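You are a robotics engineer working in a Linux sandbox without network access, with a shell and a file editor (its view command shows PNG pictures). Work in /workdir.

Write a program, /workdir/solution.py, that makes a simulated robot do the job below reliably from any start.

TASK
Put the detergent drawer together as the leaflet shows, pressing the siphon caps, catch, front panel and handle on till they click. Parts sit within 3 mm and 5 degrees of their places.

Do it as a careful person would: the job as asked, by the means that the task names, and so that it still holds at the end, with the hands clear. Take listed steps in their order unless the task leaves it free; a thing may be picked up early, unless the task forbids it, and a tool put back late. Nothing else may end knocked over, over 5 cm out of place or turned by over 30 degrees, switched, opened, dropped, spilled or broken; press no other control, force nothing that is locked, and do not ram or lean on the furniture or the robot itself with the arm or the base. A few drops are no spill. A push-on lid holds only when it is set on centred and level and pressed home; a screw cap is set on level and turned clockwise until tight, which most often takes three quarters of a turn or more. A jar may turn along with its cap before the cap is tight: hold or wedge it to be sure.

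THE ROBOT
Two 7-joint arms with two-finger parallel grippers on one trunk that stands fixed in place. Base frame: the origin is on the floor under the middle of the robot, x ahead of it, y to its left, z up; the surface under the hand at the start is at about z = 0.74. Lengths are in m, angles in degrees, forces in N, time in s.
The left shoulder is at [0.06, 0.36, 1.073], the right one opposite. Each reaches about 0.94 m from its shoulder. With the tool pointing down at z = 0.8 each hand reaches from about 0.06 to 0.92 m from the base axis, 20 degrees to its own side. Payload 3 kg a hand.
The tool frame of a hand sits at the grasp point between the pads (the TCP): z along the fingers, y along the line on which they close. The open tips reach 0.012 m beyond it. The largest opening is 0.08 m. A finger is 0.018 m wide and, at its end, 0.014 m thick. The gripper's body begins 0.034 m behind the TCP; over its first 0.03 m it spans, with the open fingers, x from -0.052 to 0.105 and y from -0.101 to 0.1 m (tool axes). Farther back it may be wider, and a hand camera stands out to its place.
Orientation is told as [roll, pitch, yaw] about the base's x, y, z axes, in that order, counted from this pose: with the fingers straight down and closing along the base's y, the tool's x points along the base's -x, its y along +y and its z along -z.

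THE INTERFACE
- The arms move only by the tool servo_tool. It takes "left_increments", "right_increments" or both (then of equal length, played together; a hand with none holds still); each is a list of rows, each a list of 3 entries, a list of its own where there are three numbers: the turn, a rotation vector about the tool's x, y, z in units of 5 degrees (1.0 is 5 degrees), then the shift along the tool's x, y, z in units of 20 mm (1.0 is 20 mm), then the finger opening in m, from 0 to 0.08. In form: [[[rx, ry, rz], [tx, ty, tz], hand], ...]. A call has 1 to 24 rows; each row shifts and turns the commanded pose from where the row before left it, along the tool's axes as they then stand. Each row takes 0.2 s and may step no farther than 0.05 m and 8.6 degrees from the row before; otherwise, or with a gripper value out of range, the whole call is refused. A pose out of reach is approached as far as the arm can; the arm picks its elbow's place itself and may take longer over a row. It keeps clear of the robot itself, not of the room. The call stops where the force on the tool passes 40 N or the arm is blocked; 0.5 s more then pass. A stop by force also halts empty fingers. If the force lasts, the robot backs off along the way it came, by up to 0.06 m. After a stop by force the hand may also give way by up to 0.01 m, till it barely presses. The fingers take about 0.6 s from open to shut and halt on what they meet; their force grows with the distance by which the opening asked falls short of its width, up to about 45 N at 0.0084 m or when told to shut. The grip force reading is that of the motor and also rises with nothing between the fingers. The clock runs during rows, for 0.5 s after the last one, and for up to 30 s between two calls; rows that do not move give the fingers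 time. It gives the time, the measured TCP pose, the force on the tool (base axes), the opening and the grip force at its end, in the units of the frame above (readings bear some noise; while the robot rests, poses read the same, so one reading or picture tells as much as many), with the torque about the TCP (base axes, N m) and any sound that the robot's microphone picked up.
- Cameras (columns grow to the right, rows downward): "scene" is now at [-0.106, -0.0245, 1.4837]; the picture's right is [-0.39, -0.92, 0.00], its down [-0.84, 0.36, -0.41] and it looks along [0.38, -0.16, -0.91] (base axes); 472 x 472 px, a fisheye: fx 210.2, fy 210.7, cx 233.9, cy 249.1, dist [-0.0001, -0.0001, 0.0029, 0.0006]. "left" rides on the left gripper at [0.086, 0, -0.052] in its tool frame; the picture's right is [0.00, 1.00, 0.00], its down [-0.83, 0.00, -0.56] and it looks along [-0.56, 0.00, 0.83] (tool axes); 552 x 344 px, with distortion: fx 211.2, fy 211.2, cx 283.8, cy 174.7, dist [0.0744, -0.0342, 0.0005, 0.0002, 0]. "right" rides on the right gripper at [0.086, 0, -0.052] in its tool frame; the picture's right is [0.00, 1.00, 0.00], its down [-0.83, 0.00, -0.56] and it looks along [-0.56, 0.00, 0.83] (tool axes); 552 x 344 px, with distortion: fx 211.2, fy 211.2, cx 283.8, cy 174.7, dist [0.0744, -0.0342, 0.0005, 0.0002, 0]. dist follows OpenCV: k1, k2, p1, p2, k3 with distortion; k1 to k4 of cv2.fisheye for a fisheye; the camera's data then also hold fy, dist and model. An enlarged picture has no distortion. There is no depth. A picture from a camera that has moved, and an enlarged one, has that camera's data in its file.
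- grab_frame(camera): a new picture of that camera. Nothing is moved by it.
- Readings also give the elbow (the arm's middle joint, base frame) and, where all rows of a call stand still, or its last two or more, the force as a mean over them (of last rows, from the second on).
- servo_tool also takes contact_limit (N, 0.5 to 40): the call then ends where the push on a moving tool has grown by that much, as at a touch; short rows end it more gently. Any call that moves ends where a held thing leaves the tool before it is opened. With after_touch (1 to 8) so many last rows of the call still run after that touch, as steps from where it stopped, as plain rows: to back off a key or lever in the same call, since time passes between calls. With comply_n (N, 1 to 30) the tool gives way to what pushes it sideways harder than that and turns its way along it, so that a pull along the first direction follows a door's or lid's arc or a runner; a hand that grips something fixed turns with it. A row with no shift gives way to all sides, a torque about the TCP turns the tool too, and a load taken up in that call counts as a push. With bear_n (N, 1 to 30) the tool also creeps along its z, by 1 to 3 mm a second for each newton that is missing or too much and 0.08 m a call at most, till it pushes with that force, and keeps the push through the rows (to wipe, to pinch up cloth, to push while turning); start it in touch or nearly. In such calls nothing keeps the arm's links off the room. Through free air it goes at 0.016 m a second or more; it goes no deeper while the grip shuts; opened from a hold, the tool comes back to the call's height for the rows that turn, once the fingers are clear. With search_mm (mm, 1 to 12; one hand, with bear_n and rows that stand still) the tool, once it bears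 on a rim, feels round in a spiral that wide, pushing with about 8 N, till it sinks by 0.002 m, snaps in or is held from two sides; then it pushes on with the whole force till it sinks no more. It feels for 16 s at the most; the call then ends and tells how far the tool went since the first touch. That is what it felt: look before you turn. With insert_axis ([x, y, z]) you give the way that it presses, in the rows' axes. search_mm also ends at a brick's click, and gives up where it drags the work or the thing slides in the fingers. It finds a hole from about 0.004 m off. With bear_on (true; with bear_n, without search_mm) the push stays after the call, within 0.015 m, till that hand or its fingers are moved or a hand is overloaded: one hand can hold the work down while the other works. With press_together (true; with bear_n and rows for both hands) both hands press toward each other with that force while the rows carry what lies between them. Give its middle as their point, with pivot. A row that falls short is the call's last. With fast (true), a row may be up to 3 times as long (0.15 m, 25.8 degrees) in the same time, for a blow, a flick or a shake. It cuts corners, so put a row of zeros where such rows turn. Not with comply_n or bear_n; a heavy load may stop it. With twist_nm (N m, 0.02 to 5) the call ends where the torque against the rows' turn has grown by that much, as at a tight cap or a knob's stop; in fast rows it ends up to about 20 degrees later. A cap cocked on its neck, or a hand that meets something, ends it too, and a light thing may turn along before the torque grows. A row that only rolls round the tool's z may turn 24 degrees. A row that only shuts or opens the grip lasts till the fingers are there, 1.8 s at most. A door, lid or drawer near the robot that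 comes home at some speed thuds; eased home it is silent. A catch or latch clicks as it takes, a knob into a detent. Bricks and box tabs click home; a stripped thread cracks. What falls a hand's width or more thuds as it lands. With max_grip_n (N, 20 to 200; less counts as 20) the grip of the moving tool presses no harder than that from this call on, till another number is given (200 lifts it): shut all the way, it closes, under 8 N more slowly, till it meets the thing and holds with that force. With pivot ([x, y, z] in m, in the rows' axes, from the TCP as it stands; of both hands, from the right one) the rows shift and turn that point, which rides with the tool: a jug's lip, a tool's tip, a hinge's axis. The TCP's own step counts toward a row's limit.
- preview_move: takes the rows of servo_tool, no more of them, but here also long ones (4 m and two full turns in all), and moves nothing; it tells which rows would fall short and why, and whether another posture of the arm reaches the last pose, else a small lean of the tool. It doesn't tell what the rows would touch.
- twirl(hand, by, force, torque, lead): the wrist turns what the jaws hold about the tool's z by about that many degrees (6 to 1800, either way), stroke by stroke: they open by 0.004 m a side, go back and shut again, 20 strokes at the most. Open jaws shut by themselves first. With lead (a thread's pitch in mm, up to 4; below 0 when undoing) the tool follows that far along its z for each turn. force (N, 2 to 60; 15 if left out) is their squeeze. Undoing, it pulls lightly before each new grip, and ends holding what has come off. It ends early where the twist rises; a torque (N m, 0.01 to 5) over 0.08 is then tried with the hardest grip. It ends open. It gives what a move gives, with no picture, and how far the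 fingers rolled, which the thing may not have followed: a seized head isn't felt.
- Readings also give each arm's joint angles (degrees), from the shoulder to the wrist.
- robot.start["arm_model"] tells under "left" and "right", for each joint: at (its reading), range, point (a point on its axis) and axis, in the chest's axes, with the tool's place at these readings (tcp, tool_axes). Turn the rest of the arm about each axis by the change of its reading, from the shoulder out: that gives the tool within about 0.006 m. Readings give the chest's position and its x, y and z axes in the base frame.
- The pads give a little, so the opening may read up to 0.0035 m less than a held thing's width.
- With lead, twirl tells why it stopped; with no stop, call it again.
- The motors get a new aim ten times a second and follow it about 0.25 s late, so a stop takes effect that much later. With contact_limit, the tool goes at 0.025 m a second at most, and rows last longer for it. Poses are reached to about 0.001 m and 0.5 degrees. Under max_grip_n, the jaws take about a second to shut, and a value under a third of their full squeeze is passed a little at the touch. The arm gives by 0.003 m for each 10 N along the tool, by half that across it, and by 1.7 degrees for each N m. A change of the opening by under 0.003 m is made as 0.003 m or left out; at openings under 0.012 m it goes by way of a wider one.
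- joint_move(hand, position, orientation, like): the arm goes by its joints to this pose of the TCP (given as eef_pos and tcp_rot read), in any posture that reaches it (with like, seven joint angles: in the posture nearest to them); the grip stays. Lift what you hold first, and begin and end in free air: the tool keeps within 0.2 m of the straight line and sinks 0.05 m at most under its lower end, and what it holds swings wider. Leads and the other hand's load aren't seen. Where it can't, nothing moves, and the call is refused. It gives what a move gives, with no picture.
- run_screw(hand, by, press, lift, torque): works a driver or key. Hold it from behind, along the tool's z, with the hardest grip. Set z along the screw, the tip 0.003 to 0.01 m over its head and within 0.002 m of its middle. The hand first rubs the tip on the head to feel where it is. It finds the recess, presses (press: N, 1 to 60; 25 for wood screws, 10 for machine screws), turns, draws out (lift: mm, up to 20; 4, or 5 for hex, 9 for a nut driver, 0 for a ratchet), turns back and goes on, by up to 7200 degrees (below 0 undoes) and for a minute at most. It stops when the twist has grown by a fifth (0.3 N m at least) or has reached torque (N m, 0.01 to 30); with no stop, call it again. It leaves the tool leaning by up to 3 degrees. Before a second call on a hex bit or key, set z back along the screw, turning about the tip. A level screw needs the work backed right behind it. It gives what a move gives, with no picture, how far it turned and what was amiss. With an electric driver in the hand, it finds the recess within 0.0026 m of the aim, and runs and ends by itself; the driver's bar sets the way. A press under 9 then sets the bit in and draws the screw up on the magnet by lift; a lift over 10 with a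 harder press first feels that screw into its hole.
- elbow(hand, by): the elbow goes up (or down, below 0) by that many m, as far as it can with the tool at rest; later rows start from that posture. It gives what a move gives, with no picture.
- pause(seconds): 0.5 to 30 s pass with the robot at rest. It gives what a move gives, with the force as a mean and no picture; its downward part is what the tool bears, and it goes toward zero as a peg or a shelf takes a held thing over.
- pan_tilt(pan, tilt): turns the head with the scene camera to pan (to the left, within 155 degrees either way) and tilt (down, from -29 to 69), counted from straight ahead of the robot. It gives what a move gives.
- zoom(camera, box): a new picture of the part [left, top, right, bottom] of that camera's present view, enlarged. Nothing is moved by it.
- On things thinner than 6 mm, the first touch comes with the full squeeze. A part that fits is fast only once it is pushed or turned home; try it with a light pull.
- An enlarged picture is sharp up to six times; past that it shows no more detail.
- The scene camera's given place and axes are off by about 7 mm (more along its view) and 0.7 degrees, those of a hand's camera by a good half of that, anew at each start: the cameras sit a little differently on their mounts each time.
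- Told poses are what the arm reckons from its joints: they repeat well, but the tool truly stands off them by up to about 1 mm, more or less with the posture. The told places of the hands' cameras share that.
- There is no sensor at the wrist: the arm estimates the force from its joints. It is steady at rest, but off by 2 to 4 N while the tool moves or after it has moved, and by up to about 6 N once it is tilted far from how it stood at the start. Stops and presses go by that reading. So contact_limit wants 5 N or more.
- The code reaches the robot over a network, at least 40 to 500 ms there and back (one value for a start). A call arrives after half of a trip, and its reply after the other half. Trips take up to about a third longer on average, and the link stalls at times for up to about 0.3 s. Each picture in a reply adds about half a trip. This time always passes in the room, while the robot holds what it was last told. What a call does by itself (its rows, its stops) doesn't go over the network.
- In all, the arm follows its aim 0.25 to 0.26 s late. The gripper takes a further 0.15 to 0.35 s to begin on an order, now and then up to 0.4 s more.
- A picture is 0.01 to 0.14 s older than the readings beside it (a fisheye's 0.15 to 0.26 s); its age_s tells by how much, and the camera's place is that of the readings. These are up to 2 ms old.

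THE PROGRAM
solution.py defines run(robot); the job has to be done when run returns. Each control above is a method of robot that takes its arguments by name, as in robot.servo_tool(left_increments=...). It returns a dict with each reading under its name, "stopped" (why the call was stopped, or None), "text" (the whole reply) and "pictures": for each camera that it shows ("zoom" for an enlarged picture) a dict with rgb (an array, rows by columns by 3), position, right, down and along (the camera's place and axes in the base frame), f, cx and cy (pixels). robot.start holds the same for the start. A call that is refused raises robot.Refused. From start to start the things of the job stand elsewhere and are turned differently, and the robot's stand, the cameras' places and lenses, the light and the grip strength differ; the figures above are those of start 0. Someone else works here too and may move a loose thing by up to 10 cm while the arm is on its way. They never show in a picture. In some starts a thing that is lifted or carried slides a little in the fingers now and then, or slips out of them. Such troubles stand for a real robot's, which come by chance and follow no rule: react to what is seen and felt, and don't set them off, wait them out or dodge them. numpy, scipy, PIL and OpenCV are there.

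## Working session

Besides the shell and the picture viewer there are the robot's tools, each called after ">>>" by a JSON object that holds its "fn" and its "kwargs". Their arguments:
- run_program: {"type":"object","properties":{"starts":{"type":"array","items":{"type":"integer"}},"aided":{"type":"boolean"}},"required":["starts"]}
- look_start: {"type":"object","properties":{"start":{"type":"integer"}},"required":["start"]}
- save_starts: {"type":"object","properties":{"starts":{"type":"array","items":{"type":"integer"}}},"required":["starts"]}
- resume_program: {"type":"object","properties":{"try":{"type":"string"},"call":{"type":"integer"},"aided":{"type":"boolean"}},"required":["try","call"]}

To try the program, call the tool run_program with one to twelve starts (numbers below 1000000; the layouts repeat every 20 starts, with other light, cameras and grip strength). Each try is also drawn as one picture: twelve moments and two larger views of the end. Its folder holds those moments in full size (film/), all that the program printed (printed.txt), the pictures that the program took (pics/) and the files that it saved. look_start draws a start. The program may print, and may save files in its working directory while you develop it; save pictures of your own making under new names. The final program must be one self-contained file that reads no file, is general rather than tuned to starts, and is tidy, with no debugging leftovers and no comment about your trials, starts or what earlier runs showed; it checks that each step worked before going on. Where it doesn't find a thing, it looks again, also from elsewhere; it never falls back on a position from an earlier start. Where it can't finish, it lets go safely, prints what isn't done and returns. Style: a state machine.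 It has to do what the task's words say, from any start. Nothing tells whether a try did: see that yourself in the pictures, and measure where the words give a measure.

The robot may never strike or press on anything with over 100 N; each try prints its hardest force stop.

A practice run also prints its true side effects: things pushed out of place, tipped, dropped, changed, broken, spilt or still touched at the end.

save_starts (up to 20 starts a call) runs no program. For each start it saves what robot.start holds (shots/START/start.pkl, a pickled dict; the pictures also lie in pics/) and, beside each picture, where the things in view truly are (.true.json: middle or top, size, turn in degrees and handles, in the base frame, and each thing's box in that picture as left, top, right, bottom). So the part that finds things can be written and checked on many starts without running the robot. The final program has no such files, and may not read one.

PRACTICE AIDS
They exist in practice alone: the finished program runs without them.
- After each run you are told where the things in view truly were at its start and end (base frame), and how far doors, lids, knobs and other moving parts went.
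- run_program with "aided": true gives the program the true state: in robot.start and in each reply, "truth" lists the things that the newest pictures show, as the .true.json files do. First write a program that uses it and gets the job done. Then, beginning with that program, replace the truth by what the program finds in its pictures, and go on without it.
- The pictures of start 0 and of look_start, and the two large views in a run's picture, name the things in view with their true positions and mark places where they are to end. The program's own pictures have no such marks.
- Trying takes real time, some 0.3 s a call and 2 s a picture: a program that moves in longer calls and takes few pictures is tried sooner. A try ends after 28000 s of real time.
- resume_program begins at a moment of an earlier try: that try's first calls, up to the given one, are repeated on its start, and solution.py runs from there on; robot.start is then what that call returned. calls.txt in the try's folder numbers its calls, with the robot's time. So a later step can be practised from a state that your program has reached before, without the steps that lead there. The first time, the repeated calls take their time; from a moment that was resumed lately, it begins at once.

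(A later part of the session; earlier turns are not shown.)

```bash
cd /workdir && ls -la . src dev && cat src/00_head.py src/10_geometry.py src/20_parts.py src/25_kinds.py
```

```text
.:
total 84
drwxr-xr-x  8 agent agent  4096 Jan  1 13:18 .
drwxr-xr-x 22 root  root   4096 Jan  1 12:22 ..
drwxr-xr-x  2 agent agent  4096 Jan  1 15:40 dev
drwxr-xr-x  2 agent agent  4096 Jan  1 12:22 pics
drwxr-xr-x 30 agent agent  4096 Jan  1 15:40 runs
drwxr-xr-x 22 agent agent  4096 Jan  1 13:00 shots
-rw-r--r--  1 agent agent 48022 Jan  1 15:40 solution.py
drwxr-xr-x  2 agent agent  4096 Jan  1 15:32 src
drwxr-xr-x  3 agent agent  4096 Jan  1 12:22 start0

dev:
total 84
drwxr-xr-x 2 agent agent 4096 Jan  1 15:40 .
drwxr-xr-x 8 agent agent 4096 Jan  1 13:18 ..
-rw-r--r-- 1 agent agent  298 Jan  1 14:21 build.py
-rw-r--r-- 1 agent agent 2821 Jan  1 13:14 cal0.py
-rw-r--r-- 1 agent agent  637 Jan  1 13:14 cal1.pkl
-rw-r--r-- 1 agent agent 1533 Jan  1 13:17 cal1.py
-rw-r--r-- 1 agent agent 2010 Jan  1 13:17 cal2.pkl
-rw-r--r-- 1 agent agent 1274 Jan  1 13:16 core.py
-rw-r--r-- 1 agent agent 4168 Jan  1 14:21 exp1.py
-rw-r--r-- 1 agent agent 1973 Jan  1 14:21 exp1_data.py
-rw-r--r-- 1 agent agent 1147 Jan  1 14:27 exp2.py
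-rw-r--r-- 1 agent agent 1084 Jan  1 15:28 exp3.py
-rw-r--r-- 1 agent agent  963 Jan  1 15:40 exp4.py
-rw-r--r-- 1 agent agent 1009 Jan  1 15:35 fake.py
-rw-r--r-- 1 agent agent 2329 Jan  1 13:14 meas.py
-rw-r--r-- 1 agent agent  725 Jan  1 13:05 mont.py
-rw-r--r-- 1 agent agent 3682 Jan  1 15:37 survey_cal.pkl
-rw-r--r-- 1 agent agent 1731 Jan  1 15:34 t_cal.py
-rw-r--r-- 1 agent agent 2136 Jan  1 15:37 t_find.py
-rw-r--r-- 1 agent agent 2866 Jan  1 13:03 xlib.py

src:
total 72
drwxr-xr-x 2 agent agent  4096 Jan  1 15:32 .
drwxr-xr-x 8 agent agent  4096 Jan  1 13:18 ..
-rw-r--r-- 1 agent agent   719 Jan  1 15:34 00_head.py
-rw-r--r-- 1 agent agent  5515 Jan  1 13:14 10_geometry.py
-rw-r--r-- 1 agent agent  5289 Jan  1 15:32 20_parts.py
-rw-r--r-- 1 agent agent   794 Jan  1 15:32 25_kinds.py
-rw-r--r-- 1 agent agent 14575 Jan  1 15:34 30_views.py
-rw-r--r-- 1 agent agent  8544 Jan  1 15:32 35_finding.py
-rw-r--r-- 1 agent agent 11623 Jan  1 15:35 40_arms.py
"""Assembles the detergent drawer with two arms, guided by the hand cameras.

Every part is modelled as a union of convex pieces. Parts are found by colour and outline, and
measured by fitting the model's edges to enlarged pictures; the same fit calibrates the cameras.
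A state machine then takes the leaflet's steps in order and checks each before going on.
Lengths are in m (models in mm), angles in degrees unless a name says otherwise.
"""
import functools
import itertools
from dataclasses import dataclass, field

import cv2
import numpy as np
from scipy.linalg import block_diag
from scipy.spatial import ConvexHull
from scipy.spatial.transform import Rotation

MM = 0.001
HANDS = ("left", "right")
TABLE = 0.74


# ---------------------------------------------------------------- poses and shapes

def shift(x=0.0, y=0.0, z=0.0):
    pose = np.eye(4)
    pose[:3, 3] = x, y, z
    return pose


def turn(axis, degrees):
    pose = np.eye(4)
    i, j = {"x": (1, 2), "y": (2, 0), "z": (0, 1)}[axis]
    cos, sin = np.cos(np.radians(degrees)), np.sin(np.radians(degrees))
    pose[i, i], pose[i, j], pose[j, i], pose[j, j] = cos, -sin, sin, cos
    return pose


def twist(step):
    """The pose made by a shift (m) and a rotation vector (radians)."""
    pose = shift(*step[:3])
    pose[:3, :3] = cv2.Rodrigues(np.array(step[3:6], float))[0]
    return pose


def untwist(pose):
    return np.r_[pose[:3, 3], Rotation.from_matrix(pose[:3, :3]).as_rotvec()]


def inv(pose):
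    back = np.eye(4)
    back[:3, :3] = pose[:3, :3].T
    back[:3, 3] = -pose[:3, :3].T @ pose[:3, 3]
    return back


def apply(pose, points):
    return np.asarray(points) @ pose[:3, :3].T + pose[:3, 3]


def gap(a, b):
    """Distance and angle between two poses."""
    cos = (np.trace(a[:3, :3].T @ b[:3, :3]) - 1) / 2
    return np.linalg.norm(a[:3, 3] - b[:3, 3]), np.degrees(np.arccos(np.clip(cos, -1, 1)))


def heading(pose):
    return np.degrees(np.arctan2(pose[1, 0], pose[0, 0]))


def on_table(x, y, yaw):
    return shift(x, y, TABLE) @ turn("z", yaw)


def unit(vectors):
    return vectors / (np.linalg.norm(vectors, axis=-1, keepdims=True) + 1e-12)


def box(x, y, z):
    return np.array(list(itertools.product(x, y, z)), float)


def prism(outline, axis, ends):
    """An outline in the two other axes, drawn out along the given one."""
    return np.array([np.insert(np.array(p, float), "xyz".index(axis), e) for p in outline for e in ends])


def mirrored(half):
    return list(half) + [(-a, b) for a, b in half]


def round_piece(rings, x=0.0, y=0.0, sides=20):
    """An upright body of revolution through the given (radius, height) rings."""
    angles = np.arange(sides) * 2 * np.pi / sides
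    return np.array([(x + r * np.cos(a), y + r * np.sin(a), z) for r, z in rings for a in angles])


def both(piece, axis):
    """A piece and its mirror image."""
    return [piece, piece * np.where(np.arange(3) == "xyz".index(axis), -1, 1)]


class Shape:
    """A union of convex pieces (corners in mm), with sample points along its outer edges."""

    def __init__(self, pieces, colour=None, step=2.0, unsure=()):
        self.colour = colour
        self.pieces = [np.asarray(p) * MM for p in list(pieces) + list(unsure)]
        hulls = [ConvexHull(p) for p in self.pieces]
        planes = [np.unique(h.equations.round(7), axis=0) for h in hulls]
        self.planes = np.vstack(planes)
        self.first = np.cumsum([0] + [len(p) for p in planes[:-1]])
        self.corners = np.vstack(self.pieces)
        self.low, self.high = self.corners.min(0), self.corners.max(0)
        self.middle = (self.low + self.high) / 2
        self.radius = np.linalg.norm(self.corners - self.middle, axis=1).max()
        self.step = step * MM
        edges = np.vstack([self._edge_samples(h) for h in hulls[:len(pieces)]])
        self.outline = edges[:, :3]
        point, _, one, two = np.split(edges, 4, axis=1)
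        outer = np.ones(len(edges), bool)
        for a, b in ((one, two), (two, one)):
            inward = unit(a * (a * b).sum(1, keepdims=True) - b)
            outer &= self.distance(point + (a + inward) * 0.1 * MM) > 0
            outer &= self.distance(point + (0.1 * b - 0.05 * a) * MM) > 0
        self.points, self.tangents, self.one, self.two = np.split(edges[outer], 4, axis=1)
        self.sharp = (self.one * self.two).sum(1) < 0.6

    def _edge_samples(self, hull):
        rows = []
        for i, (corners, neighbours) in enumerate(zip(hull.simplices, hull.neighbors)):
            for k, j in enumerate(neighbours):
                one, two = hull.equations[i, :3], hull.equations[j, :3]
                if j > i and one @ two < 0.9995:
                    a, b = hull.points[np.delete(corners, k)]
                    count = max(1, round(np.linalg.norm(b - a) / self.step))
                    rows += [np.r_[a + (b - a) * (n + 0.5) / count, unit(b - a), one, two] for n in range(count)]
        return np.array(rows)

    def distance(self, points):
        """A lower bound of each point's distance from the shape; below zero inside it."""
        heights = points @ self.planes[:, :3].T + self.planes[:, 3]
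        return np.maximum.reduceat(heights, self.first, axis=1).min(1)

    def hides(self, points, eye, margin=-0.15 * MM):
        """Whether the shape, grown by the margin, lies between the eye and each point."""
        hidden = np.zeros(len(points), bool)
        rays = unit(points - eye)
        toward = self.middle - eye
        near = np.linalg.norm(toward - rays * (rays @ toward)[:, None], axis=1) < self.radius + 2 * abs(margin)
        if near.any():
            planes = self.planes.astype(np.float32)
            here = points[near].astype(np.float32) @ planes[:, :3].T + (planes[:, 3] - np.float32(margin))
            slope = (planes[:, :3] @ eye + planes[:, 3] - margin).astype(np.float32) - here
            slope[np.abs(slope) < 1e-9] = 1e-9
            crossing = -here / slope
            enter = np.maximum.reduceat(np.where(slope < 0, crossing, 0), self.first, axis=1)
            leave = np.minimum.reduceat(np.where(slope > 0, crossing, 1), self.first, axis=1)
            hidden[near] = (np.maximum(enter, 0) < np.minimum(leave, 1)).any(1)
        return hidden


# ---------------------------------------------------------------- the parts

# Colours as (log red/green, log blue/green), counted from white.
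WHITE, MAT, WOOD = (0.0, 0.0), (-0.23, -0.15), (0.22, -0.32)
BLUE, TEAL, PURPLE = (-0.6, 0.38), (-0.8, 0.0), (0.22, 0.47)
COLOURS = (WHITE, MAT, WOOD, BLUE, TEAL, PURPLE)


def slot_ribs(depth_axis, depth, low, high, at=0.0):
    """Two upright ribs with a flared 4 mm slot between them."""
    half = [(2, low), (5, low), (5, high), (4, high), (2, high - 5)]
    return [prism([(at + side * a, z) for a, z in half], depth_axis, depth) for side in (-1, 1)]


def grip_tab(base, low, high):
    return mirrored([(base, low), (base - 2.3, high - 4), (base - 3.7, high - 1.2), (base - 6.8, high)])


def shell_shape():
    pieces = [box((-77, 77), (-107, 107), (0, 4))]
    pieces += both(box((77, 80), (-105, 105), (0, 50)), "x") + both(box((-75, 75), (107, 110), (0, 50)), "y")
    corner = prism([(75, 107), (77, 105), (80, 105), (79.5, 107.3), (77.3, 109.5), (75, 110)], "z", (0, 50))
    pieces += [p for c in both(corner, "x") for p in both(c, "y")]
    pieces += both(box((80, 83.4), (-90, 107), (30, 34)), "x")
    for side in (-1, 1):
        pieces += slot_ribs("y", (side * 101, side * 107), 4, 48, at=12)
        pieces += slot_ribs("x", (side * 71, side * 77), 4, 48)
        pieces.append(box((side * 50 - 2, side * 50 + 2), (-114, -110), (4, 42)))
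        head = mirrored([(7, 4), (7, 38), (4, 44)])
        pieces.append(prism([(side * 50 + a, z) for a, z in head], "y", (-116.6, -113.8)))
        pieces.append(box((side * 16.2 - 36.1, side * 16.2 - 33.9), (103, 107), (20, 48)))
    for y in (70, -55):
        pieces += [round_piece([(8.5, 4), (8.5, 6)], 45, y, 12), round_piece([(5, 6), (5, 27), (3.5, 31)], 45, y, 12)]
    return Shape(pieces, WHITE, 3.0)


def plate_pieces(half, tab):
    body = mirrored([(half - 3, 0), (half, 4), (half, 43.5), (half - 1.5, 45)])
    return [prism(body, "y", (-1.5, 1.5)), prism(grip_tab(tab, 45, 62), "y", (-1.5, 1.5))]


def panel_shape():
    pieces = [prism(mirrored([(91, 0), (93.8, 1.2), (95, 4), (95, 53)]), "y", (-3.5, 3.5))]
    pieces += both(prism([(39.5, 53), (95, 53), (95, 72), (93.8, 74.8), (91, 76), (39.5, 76)], "y", (-3.5, 3.5)), "x")
    for channel in ((39.3, 47.4), (52.6, 60.7)):
        pieces += both(box(channel, (3.5, 10.6), (0, 42)), "x")
    pieces += both(box((39.3, 60.7), (3.5, 10.6), (42, 45.5)), "x")
    return Shape(pieces, WHITE, 3.0)


def insert_shape():
    top = mirrored([(19, -52), (31, -40), (31, 40), (19, 52)])
    pieces = [prism(top, "z", (39, 42)), prism(grip_tab(19.5, 42, 60), "x", (-2, 2))]
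    return Shape(pieces + both(box((26.8, 30), (-32, 32), (0, 39)), "x"), PURPLE)


def handle_shape():
    pieces = [box((-46, 46), (12, 14.5), (0, 28)), box((-46, 46), (1.5, 4), (0, 28)), box((-39, 39), (4, 12), (5, 28))]
    pieces += [box((-33, 33), (-14.5, -10.5), (18, 26))] + both(box((37, 41), (-6.5, 1.5), (18, 26)), "x")
    for bend in ([(33, -14.5), (36, -13.9), (38.7, -12.2), (35.8, -9.3), (33, -10.5)],
                 [(38.7, -12.2), (40.4, -9.5), (41, -6.5), (37, -6.5), (35.8, -9.3)]):
        pieces += both(prism(bend, "z", (18, 26)), "x")
    return Shape(pieces, WHITE)


def catch_shape():
    leg = prism([(3.6, 0), (8, 0), (8, 17), (2, 17), (2, 3.5)], "x", (-14, 14))
    ridge = prism([(-4, 27), (4, 27), (0, 31)], "x", (-8, 8))
    return Shape(both(leg, "y") + [box((-14, 14), (-8, 8), (17, 27)), ridge], TEAL, 1.2)


def holder_shape():
    jaws = []
    for x, y, half, inner, high in ((-58, -55, 24, 2, 24), (57.5, -55, 23, 2, 24), (0, 0, 75, 2, 24), (0, 55, 83, 4, 34)):
        for a, b in itertools.product((-1, 1), repeat=2):
            jaws.append(box((x + a * half - 6, x + a * half + 6), (y + b * inner, y + b * (inner + 5)), (10, high)))
    return Shape([box((-115, 115), (-80, 80), (0, 10))], WOOD, 4.0, unsure=jaws)


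SHAPES = {
    "shell": shell_shape(),
    "holder": holder_shape(),
    "leaflet": Shape([prism([(0, 0), (130, 265), (193, 0)], "y", (-210, 210))], WHITE, 8.0),
    "long divider": Shape(plate_pieces(106.5, 21) + slot_ribs("y", (-6.5, 6.5), 0, 44), WHITE, 3.0),
    "short divider": Shape(plate_pieces(31, 17), WHITE),
    "flap": Shape(plate_pieces(43, 21.5), BLUE),
    "cap": Shape([round_piece([(8, 0), (8, 29)], sides=28), round_piece([(10.5, 29), (10.5, 33)], sides=28)], BLUE, 1.5),
    "insert": insert_shape(),
    "catch": catch_shape(),
    "panel": panel_shape(),
    "handle": handle_shape(),
}

# Where the flat parts stand in their holder, in its frame.
IN_HOLDER = {
    "long divider": shift(0, 0, 0.01),
    "short divider": shift(0.0575, -0.055, 0.01),
    "flap": shift(-0.058, -0.055, 0.01),
    "panel": shift(0, 0.055, 0.01),
}


@dataclass(eq=False)
class Body:
    """A shape at a pose in the base frame."""
    shape: Shape
    pose: np.ndarray

    def centre(self):
        return apply(self.pose, self.shape.middle)

    def corners(self):
        return apply(self.pose, self.shape.corners)

    def hides(self, points, eye, margin=-0.15 * MM):
        back = inv(self.pose)
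        return self.shape.hides(apply(back, points), apply(back, eye), margin)

    def distance(self, points):
        return self.shape.distance(apply(inv(self.pose), points))


@dataclass(eq=False)
class Kind:
    """What is known of one kind of loose part."""
    shape: Shape
    turns: tuple        # yaws that leave it looking the same
    rests: list         # the attitudes it can rest in, upright first, each with the yaws to try


def rests(*attitudes):
    return [(turn(axis, degrees), np.arange(0, span, 15)) for axis, degrees, span in attitudes]


KINDS = {
    "cap": Kind(SHAPES["cap"], tuple(range(0, 360, 30)), rests(("x", 0, 1), ("x", 85, 360), ("x", 180, 1))),
    "catch": Kind(SHAPES["catch"], (0, 180), rests(("x", 0, 180), ("x", 90, 360), ("y", 90, 360))),
    "insert": Kind(SHAPES["insert"], (0, 180), rests(("x", 0, 180), ("y", 88.5, 360))),
    "handle": Kind(SHAPES["handle"], (0,), rests(("x", 0, 360), ("x", -90, 360), ("x", 180, 360))),
}
```

```bash
cd /workdir && cat src/30_views.py
```

```text
# ---------------------------------------------------------------- pictures and edge fitting

@dataclass(eq=False)
class Lens:
    """What has been learnt about one camera: its mount's error, focal error and colour cast."""
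    error: np.ndarray = field(default_factory=lambda: np.zeros(7))
    cast: np.ndarray = field(default_factory=lambda: np.zeros(2))


LENS_SPREAD = np.array([4 * MM] * 3 + [0.007] * 3 + [0.002])
WOBBLE = np.array([0.4 * MM] * 3 + [0.001] * 3)


def likeness(chroma, colour):
    """From 0 to 1: how well each chroma value fits a colour, which shade makes paler."""
    colour = np.array(colour, np.float32)
    size = float(colour @ colour)
    share = np.clip(chroma @ colour / size, 0.7, 1.8)[..., None] if size > 0.1 else 1.0
    spread = 0.11 + 0.09 * size ** 0.5
    return np.exp(-0.5 * ((chroma - share * colour) ** 2).sum(-1) / spread ** 2)


class View:
    """One picture of a hand camera, with what is needed to project into it."""

    def __init__(self, picture, lens, hidden_by=()):
        self.lens, self.hidden_by, self.wobble, self.play = lens, list(hidden_by), np.zeros(6), 1.0
        self.rgb = np.asarray(picture["rgb"])
        self.size = np.array(self.rgb.shape[1::-1])
        self.told = shift(*picture["position"])
        axes = np.array([picture["right"], picture["down"], picture["along"]], float).T
        self.told[:3, :3] = Rotation.from_matrix(axes).as_matrix()
        self.f, self.middle = float(picture["f"]), np.array([picture["cx"], picture["cy"]], float)
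        self.bend = tuple(picture.get("dist", (0.0, 0.0))[:2])
        self.smooth = cv2.GaussianBlur(self.rgb.astype(np.float32), (0, 0), 0.8) + 8

    def pose(self):
        return self.told @ twist(self.lens.error[:6]) @ twist(self.wobble)

    def chroma(self, colours):
        return np.log(colours[..., ::2] / colours[..., 1:2]) - self.lens.cast.astype(np.float32)

    def project(self, points):
        """Pixels and depths of points in the base frame."""
        local = apply(inv(self.pose()), points)
        flat = local[..., :2] / np.maximum(local[..., 2:], 1e-3)
        square = np.minimum((flat ** 2).sum(-1, keepdims=True), 2.2)
        flat = flat * (1 + self.bend[0] * square + self.bend[1] * square ** 2)
        return flat * self.f * (1 + self.lens.error[6]) + self.middle, local[..., 2]

    def inside(self, pixels, margin=0):
        return ((pixels >= margin) & (pixels <= self.size - 1 - margin)).all(-1)

    def sample(self, pixels, image=None):
        pixels = pixels.astype(np.float32)
        image = self.smooth if image is None else image
        return cv2.remap(image, pixels[..., 0], pixels[..., 1], cv2.INTER_LINEAR, borderMode=cv2.BORDER_REPLICATE)

    def learn_cast(self):
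        """Takes the lens's colour cast from the mat."""
        for _ in range(2):
            chroma = self.chroma(self.smooth)
            mat = chroma[(chroma[..., 0] < -0.12) & (chroma[..., 1] < 0)]
            if len(mat) > 2000:
                self.lens.cast = self.lens.cast + np.median(mat, axis=0) - MAT

    def shares(self):
        """For each colour, how surely each pixel has that one rather than another."""
        chroma = self.chroma(self.smooth)
        fits = np.array([likeness(chroma, colour) ** 2 for colour in COLOURS])
        return dict(zip(COLOURS, (fits / (fits.sum(0) + 0.003)).astype(np.float32)))

    def covered(self, bodies, margin):
        """The pixels that show these bodies, grown by the margin, or a hand."""
        mask = np.zeros(self.rgb.shape[:2], np.uint8)
        for body in list(bodies) + self.hidden_by:
            for piece in body.shape.pieces:
                first, second = np.triu_indices(min(len(piece), 8))
                pixels, depth = self.project(apply(body.pose, np.vstack([piece, (piece[first] + piece[second]) / 2])))
                if (depth > 0.01).mean() > 0.7:
                    hull = cv2.convexHull(np.round(pixels[depth > 0.01].clip(-3000, 3000)).astype(np.int32))
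                    grown = (1.5 * MM if body in self.hidden_by else margin) * self.f / np.median(depth[depth > 0.01])
                    cv2.fillConvexPoly(mask, hull, 1)
                    cv2.polylines(mask, [hull], True, 1, int(np.clip(2 * grown, 1, 80)))
        return mask


class Trace:
    """A body's visible edge points in one view, each with the picture's edges found across it."""
    PEAKS = 4

    def __init__(self, view, body, others, reach, most=400):
        self.view, self.body = view, body
        shape, eye = body.shape, view.pose()[:3, 3]
        toward = unit(apply(inv(body.pose), eye) - shape.points)
        facing = np.stack([(shape.one * toward).sum(1), (shape.two * toward).sum(1)], 1)
        rim = (facing > 0).sum(1) == 1
        world = apply(body.pose, shape.points)
        pixels, depth = view.project(world)
        keep = (rim | (shape.sharp & (facing > 0).all(1))) & view.inside(pixels, 4) & (depth > 0.02)
        keep = np.flatnonzero(keep & (np.abs((shape.tangents * toward).sum(1)) < 0.95))
        thinning = max(1.0, len(keep) / (2 * most))
        keep = keep[np.arange(0, len(keep) - 0.5, thinning).astype(int)]
        keep = keep[~body.hides(world[keep], eye)]
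        for other in others:
            if other is not body:
                keep = keep[~other.hides(world[keep], eye)]
        for other in view.hidden_by:
            keep = keep[~other.hides(world[keep], eye, 1.5 * MM)]
        self.count, self.index = len(keep), keep
        self.world, self.pixels, self.rim = world[keep], pixels[keep], rim[keep]
        self.scale = view.f / depth[keep]
        self.length = shape.step * thinning
        if self.count:
            self._search(facing[keep], reach)

    def _search(self, facing, reach):
        view, shape, axes = self.view, self.body.shape, self.body.pose[:3, :3]
        one, two = shape.one[self.index] @ axes.T, shape.two[self.index] @ axes.T
        first = np.where(self.rim, facing[:, 0] > 0, one[:, 2] > two[:, 2])[:, None]
        main, other = np.where(first, one, two), np.where(first, two, one)
        along = view.project(self.world + shape.tangents[self.index] @ axes.T * MM)[0] - self.pixels
        outward = unit(other - main * (main * other).sum(1, keepdims=True))
        normal = unit(along[:, ::-1] * (1, -1))
        side = ((view.project(self.world + outward * MM)[0] - self.pixels) * normal).sum(1, keepdims=True)
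        self.normal = np.where(side < 0, -normal, normal)

        span = int(np.clip(reach * np.median(self.scale), 3, 90)) + 4
        across = np.arange(-span, span + 1.0)
        line = self.pixels[:, None] + self.normal[:, None] * across[:, None]
        stride = along * np.where(shape.sharp[self.index], 0.4, 0.2)[:, None] * shape.step / MM
        colours = np.mean([view.sample(line + k * stride[:, None]) for k in (-1, -0.5, 0, 0.5, 1)], 0)
        slope = colours[:, 2:] - colours[:, :-2]
        steep = np.linalg.norm(slope, axis=2)
        before, here, after = steep[:, 1:-3], steep[:, 2:-2], steep[:, 3:-1]
        peak = (here > before) & (here >= after) & view.inside(line[:, 3:-3], 2)
        offset = across[3:-3] + 0.5 * (after - before) / np.maximum(2 * here - before - after, 1e-6)

        own = likeness(view.chroma(colours), shape.colour)
        darker = np.log(colours[:, 1:-5].sum(2) / colours[:, 5:-1].sum(2))
        lit = (main[:, 2] > 0.7) & (~self.rim | (shape.colour == WHITE))
        contrast = np.where(lit[:, None], np.maximum(darker, -0.15 * darker), 0.8 * np.abs(darker))
        contrast = contrast + self.rim[:, None] * 0.4 * np.maximum(own[:, :-6] - own[:, 6:], 0)
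        fitting = np.maximum(own[:, :-6], own[:, 1:-5])
        strength = peak * np.minimum(1, 0.1 + 2 * fitting) * contrast ** 2 / (contrast ** 2 + 0.08 ** 2)
        strength *= 0.5 + 0.5 * contrast / (contrast + 0.25)
        best = np.argsort(-strength, axis=1)[:, :self.PEAKS + span // 12]
        self.strength = np.take_along_axis(strength, best, 1)
        self.offset = np.where(self.strength > 0, np.take_along_axis(offset, best, 1), 1e3)
        self.noise = np.hypot(0.5, 0.3 * MM * self.scale)

    def gradients(self):
        """Pixels that each edge moves for a step of the body (base axes) and of the lens."""
        camera = self.view.pose()
        local = apply(inv(camera), self.world)
        radial = (self.normal * local[:, :2]).sum(1)
        pull = np.c_[self.normal, -radial / local[:, 2]] * self.scale[:, None]
        force = pull @ camera[:3, :3].T
        by_body = np.c_[force, np.cross(self.world - self.body.centre(), force)]
        return by_body, np.c_[-pull, -np.cross(local, pull), radial * self.scale]

    def matches(self, moved=0.0, slack=0.0):
        """The weight and offset of the best edge near each point, after it has moved by so many pixels."""
        width = np.hypot(self.noise * 1.3, slack * self.scale)[:, None]
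        rest = self.offset - np.asarray(moved)[..., None]
        weight = self.strength * np.exp(-0.5 * (rest / width) ** 2)
        total = weight.sum(-1) + 1e-9
        return weight.max(-1), (weight * rest).sum(-1) / total

    def trust(self):
        return min(1.0, self.length / 0.012) / self.noise ** 2


def nudged(body, step):
    """The body's pose after a shift and a turn about its centre, both in base axes."""
    about = shift(*body.centre())
    return about @ twist(step) @ inv(about) @ body.pose


def offset_from(body, pose):
    """The step that leads from the given pose to the body's."""
    about = shift(*apply(pose, body.shape.middle))
    return untwist(inv(about) @ body.pose @ inv(pose) @ about)


def spread(across, up, tilt, yaw):
    """How far a pose may be off, as a matrix: sideways and upward in mm, tilted and turned in degrees."""
    return np.diag(np.r_[np.array([across, across, up]) * MM, np.radians([tilt, tilt, yaw])])


def traces_of(body, views, others, reach):
    return [t for t in (Trace(v, body, others, reach) for v in views) if t.count >= 5]


def edge_score(body, views, others=()):
    """The share of the body's visible edges that the pictures show, and their length."""
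    traces = traces_of(body, views, others, 1.5 * MM)
    length = sum(t.count * t.length for t in traces)
    return sum(t.matches()[0].sum() * t.length for t in traces) / max(length, 1e-6), length


def fit(body, views, doubt, others=(), tries=60):
    """Moves the body to where its edges suit the views best, within the doubt. Returns the edge score."""
    start, sizes = body.pose.copy(), np.linalg.norm(doubt, axis=1)
    reach = 2 * (sizes[:3].max() + sizes[3:].max() * body.shape.radius * 0.7)
    random = np.random.default_rng(0)
    coarse = np.geomspace(max(reach / 5, 0.4 * MM), 0.3 * MM, 9)
    for count, slacks in ((tries, coarse), (1, (0.6 * MM, 0.3 * MM, 0, 0)), (1, (0, 0))):
        traces = traces_of(body, views, others, reach if count > 1 else 2.5 * MM)
        if not traces:
            return 0.0
        slopes = [t.gradients()[0] @ doubt for t in traces]
        done = np.linalg.solve(doubt, offset_from(body, start))
        steps = random.normal(size=(count, 6)) * (np.arange(count) > 0)[:, None]
        for slack in slacks:
            normal, target, gain = np.tile(np.eye(6), (count, 1, 1)), -(done + steps), 0.0
            for trace, slope in zip(traces, slopes):
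                weight, rest = trace.matches(steps @ slope.T, slack)
                gain = gain + weight.sum(1) * trace.length / 0.012
                weight = weight * trace.trust()
                normal += (weight @ (slope[:, :, None] * slope[:, None]).reshape(-1, 36)).reshape(-1, 6, 6)
                target += (weight * rest) @ slope
            steps = steps + np.linalg.solve(normal, target[..., None])[..., 0]
        best = np.argmax(gain - 0.05 * ((done + steps) ** 2).sum(1))
        body.pose = nudged(body, doubt @ steps[best])
    return edge_score(body, views, others)[0]


def pin(view, body, doubt, others=()):
    """Moves the view, not the body, till the body's edges suit it. Returns the edge score."""
    seen = Body(body.shape, body.pose.copy())
    score = fit(seen, [view], doubt, [other for other in others if other is not body])
    view.wobble = untwist(inv(view.told @ twist(view.lens.error[:6])) @ body.pose @ inv(seen.pose) @ view.pose())
    return score


def adjust(doubts, views, others=(), lenses=(), slacks=(0.6 * MM, 0.3 * MM, 0)):
    """Fits the bodies and the given lenses together. Each view may stand off its told place a little."""
    bodies, lenses = list(doubts), list(lenses)
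    starts = [b.pose.copy() for b in bodies]
    others = bodies + [other for other in others if other not in bodies]
    scales = block_diag(*doubts.values(), *[np.diag(LENS_SPREAD)] * len(lenses), *[np.diag(WOBBLE * v.play) for v in views])
    at_lens = 6 * len(bodies)
    at_view = at_lens + 7 * len(lenses)
    for slack in slacks:
        done = [offset_from(b, s) for b, s in zip(bodies, starts)] + [k.error for k in lenses] + [v.wobble for v in views]
        done = np.linalg.solve(scales, np.concatenate(done))
        traces, slopes = [], []
        for i, body in enumerate(bodies):
            for trace in traces_of(body, views, others, 2.5 * slack + 2 * MM):
                by_body, by_lens = trace.gradients()
                k = at_view + 6 * views.index(trace.view)
                slope = np.zeros((trace.count, len(scales)))
                slope[:, 6 * i:6 * i + 6], slope[:, k:k + 6] = by_body, by_lens[:, :6]
                if trace.view.lens in lenses:
                    j = at_lens + 7 * lenses.index(trace.view.lens)
                    slope[:, j:j + 7] = by_lens
                traces.append(trace)
                slopes.append(slope @ scales)
        step = np.zeros(len(scales))
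        for _ in range(5):
            normal, target = np.eye(len(scales)), -(done + step)
            for trace, slope in zip(traces, slopes):
                weight, rest = trace.matches(slope @ step, slack)
                normal += slope.T @ (slope * (weight * trace.trust())[:, None])
                target += slope.T @ (weight * trace.trust() * rest)
            step += np.linalg.solve(normal, target)
        step = scales @ step
        for i, body in enumerate(bodies):
            body.pose = nudged(body, step[6 * i:6 * i + 6])
        for i, lens in enumerate(lenses):
            lens.error = lens.error + step[at_lens + 7 * i:at_lens + 7 * i + 7]
        for i, view in enumerate(views):
            view.wobble = view.wobble + step[at_view + 6 * i:at_view + 6 * i + 6]
```

```bash
cd /workdir && cat src/35_finding.py
```

```text
# ---------------------------------------------------------------- finding things

class Chart:
    """Views laid flat on a patch of the table, less what the known bodies and the hands hide."""

    def __init__(self, views, known=(), middle=(0.72, 0.0), half=(0.46, 0.8), cell=4 * MM, margin=6 * MM):
        self.views, self.cell = views, cell
        axes = [m + cell * np.arange(-round(h / cell), round(h / cell) + 1) for m, h in zip(middle, half)]
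        self.grid = np.stack(np.meshgrid(*axes, indexing="ij"), -1)
        self.masks = [view.covered(known, margin) for view in views]

    def layers(self, colour, height=0.0):
        """For each view, how surely each cell shows the colour at this height; NaN where it is not seen."""
        points = np.dstack([self.grid, np.full(self.grid.shape[:2], TABLE + height)])
        layers = []
        for view, mask in zip(self.views, self.masks):
            pixels, depth = view.project(points)
            seen = view.inside(pixels) & (depth > 0.02) & (view.sample(pixels, mask) == 0)
            layers.append(np.where(seen, view.sample(pixels, view.shares[colour]), np.nan))
        return np.array(layers)

    def somewhere(self, colour, heights=(0.0,), unseen=0.0):
        return np.nan_to_num(np.fmax.reduce(np.vstack([self.layers(colour, h) for h in heights])), nan=unseen)

    def everywhere(self, colour, heights=(0.0,), unseen=0.0):
        return np.nan_to_num(np.fmin.reduce(np.vstack([self.layers(colour, h) for h in heights])), nan=unseen)

    def cells(self, points):
        return (np.asarray(points)[..., :2] - self.grid[0, 0]) / self.cell

    def lookup(self, image, points):
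        index = np.round(self.cells(points)).astype(int).clip(0, np.array(image.shape) - 1)
        return image[index[..., 0], index[..., 1]]

    def best_place(self, patterns, yaws, reach):
        """Where patterns (a map, and a region as a test of x and y) fit best. Returns the pose and the mean fit."""
        steps = self.cell * np.arange(-round(reach / self.cell), round(reach / self.cell) + 1)
        offsets = np.dstack(np.meshgrid(steps, steps, indexing="ij"))
        best = None, -1.0
        for yaw in yaws:
            x, y = np.moveaxis(offsets @ turn("z", yaw)[:2, :2], 2, 0)
            score = sum(cv2.filter2D(image, -1, (region(x, y) / region(x, y).sum()).astype(np.float32),
                                     borderType=cv2.BORDER_CONSTANT) for image, region in patterns) / len(patterns)
            if score.max() > best[1]:
                best = on_table(*self.grid[np.unravel_index(score.argmax(), score.shape)], yaw), score.max()
        return best

    def shadow(self, body, view):
        """The cells that the body hides in this view."""
        eye, image = view.pose()[:3, 3], np.zeros(self.grid.shape[:2], np.float32)
        for piece in body.shape.pieces:
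            rays = apply(body.pose, piece) - eye
            cells = self.cells(eye + rays * (TABLE - eye[2]) / np.minimum(rays[:, 2:], -0.01))
            middle = cells.mean(0)
            cells = cells - 0.4 * unit(cells - middle)
            cv2.fillConvexPoly(image, cv2.convexHull(np.round(cells[:, ::-1] * 8).astype(np.int32)), 1.0, shift=3)
        return image


def band(half_x, half_y, inner, outer):
    """The region between two margins around a rectangle."""
    def region(x, y):
        beyond = np.maximum(np.abs(x) - half_x, np.abs(y) - half_y)
        return (beyond > inner) & (beyond < outer)
    return region


def find_leaflet(views):
    """The standing leaflet, by its lower edge."""
    chart = Chart(views)
    edge = band(1.0, 0.21, 0.004, 0.025)
    patterns = [(chart.everywhere(WHITE, unseen=0.5), lambda x, y: (x > 0.004) & (x < 0.03) & (np.abs(y) < 0.206)),
                (chart.somewhere(MAT, unseen=0.5), lambda x, y: (x < -0.004) & (x > -0.02) & (np.abs(y) < 0.23)),
                (chart.somewhere(MAT, unseen=0.5), lambda x, y: (x > 0) & (x < 0.08) & edge(x, y))]
    pose, score = chart.best_place(patterns, np.arange(-40, 41, 2), 0.26)
    return Body(SHAPES["leaflet"], pose) if score > 0.7 else None


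def find_box(name, views, known):
    """The shell or the holder, by its footprint; which end is the front is left open."""
    chart = Chart(views, known)
    if name == "shell":
        half, heights = (0.08, 0.11), (0.0, 0.05)
        inside = 1 - np.maximum(chart.somewhere(MAT, heights, 0.5), chart.somewhere(WOOD, heights))
    else:
        half, heights = (0.115, 0.08), (0.005,)
        inside = chart.somewhere(WOOD, heights, 0.4)
    patterns = [(inside, band(*half, -0.03, -0.002)), (chart.somewhere(MAT, heights, 0.5), band(*half, 0.002, 0.016))]
    pose, score = chart.best_place(patterns, np.arange(0, 180, 3), 0.17)
    return Body(SHAPES[name], pose) if score > 0.72 else None


class Table:
    """Where the table top is, and what stands on it besides the known bodies."""

    def __init__(self, views, known):
        self.chart = chart = Chart(views, known, margin=0.012)
        mat = chart.somewhere(MAT, unseen=-1.0)
        sure = cv2.morphologyEx((mat > 0.7).astype(np.uint8), cv2.MORPH_OPEN, np.ones((7, 7), np.uint8))
        top = cv2.fillConvexPoly(np.zeros_like(sure), cv2.convexHull(cv2.findNonZero(sure)), 1)
        self.to_edge = cv2.distanceTransform(np.pad(top, 1), cv2.DIST_L2, 5)[1:-1, 1:-1] * chart.cell
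        strange = ((mat >= 0) & (mat < 0.3) & (self.to_edge > 0.012)).astype(np.uint8)
        count, labels = cv2.connectedComponents(cv2.morphologyEx(strange, cv2.MORPH_OPEN, np.ones((8, 8), np.uint8)))
        self.clutter = []
        for label in range(1, count):
            outline = cv2.convexHull(chart.grid[labels == label].astype(np.float32))[:, 0]
            middle = outline.mean(0)
            shape = Shape([prism((outline - middle) / MM, "z", (0, 105))], step=8.0)
            self.clutter.append(Body(shape, on_table(*middle, 0)))

    def inland(self, points):
        """How far each point lies from the table's edge."""
        return self.chart.lookup(self.to_edge, points)


def resting(shape, rest, x, y, yaw):
    """The pose of a shape that rests on the table in the given attitude, with its middle over x, y."""
    pose = turn("z", yaw) @ rest
    middle = apply(pose, shape.middle)
    return shift(x - middle[0], y - middle[1], TABLE - apply(pose, shape.corners)[:, 2].min()) @ pose


def match_outline(kind, views, known, seed):
    """The resting poses near the seed whose outlines cover the most of the part's colour, best first."""
    shape = kind.shape
    chart = Chart(views, known, seed, [2.4 * shape.radius] * 2, shape.radius / 20, 3 * MM)
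    layers = chart.layers(shape.colour)
    used = np.argsort(np.isnan(layers[:, 30:-30, 30:-30]).mean((1, 2)))[:3]
    evidence = np.pad(np.nan_to_num(2 * layers - 1, nan=-0.1), ((0, 0), (14, 14), (14, 14))).astype(np.float32)
    found = []
    for rest, yaws in kind.rests:
        for yaw in yaws:
            body = Body(shape, resting(shape, rest, *seed, yaw))
            shadows = {i: chart.shadow(body, views[i]) for i in used}
            score = sum(cv2.matchTemplate(evidence[i], shadows[i], cv2.TM_CCORR) for i in used)
            step = (np.array(np.unravel_index(score.argmax(), score.shape)) - 14) * chart.cell
            area = sum((shadows[i] * ~np.isnan(layers[i])).sum() for i in used) + 0.3 * shadows[used[0]].sum()
            found.append((score.max(), score.max() / max(area, 1), Body(shape, shift(*step) @ body.pose)))
    return sorted(found, key=lambda entry: -entry[0])


def spot(kind, views, known, table=None, near=None):
    """The likeliest resting poses of a part of this kind, apart from the known bodies; none if it is not seen."""
    chart = Chart(views, known) if near is None else Chart(views, known, near[:2], (0.16, 0.16))
    layers = chart.layers(kind.shape.colour, 0.012)
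    mean = np.nansum(layers, 0) / np.maximum((~np.isnan(layers)).sum(0), 1)
    if table is not None:
        mean = mean * (table.inland(chart.grid) > 0.008)
    size = 2 * round(0.35 * kind.shape.radius / chart.cell) + 1
    mean = cv2.GaussianBlur(mean.astype(np.float32), (2 * size + 1, 2 * size + 1), size / 2)
    peaks = np.argwhere((mean > 0.15) & (mean == cv2.dilate(mean, np.ones((2 * size + 1,) * 2, np.uint8))))
    best = []
    for peak in sorted(peaks, key=lambda p: -mean[tuple(p)])[:6]:
        found = match_outline(kind, views, known, chart.grid[tuple(peak)])
        if found[0][1] > 0.2 and (not best or found[0][1] > best[0][1]):
            best = found
    return best
```

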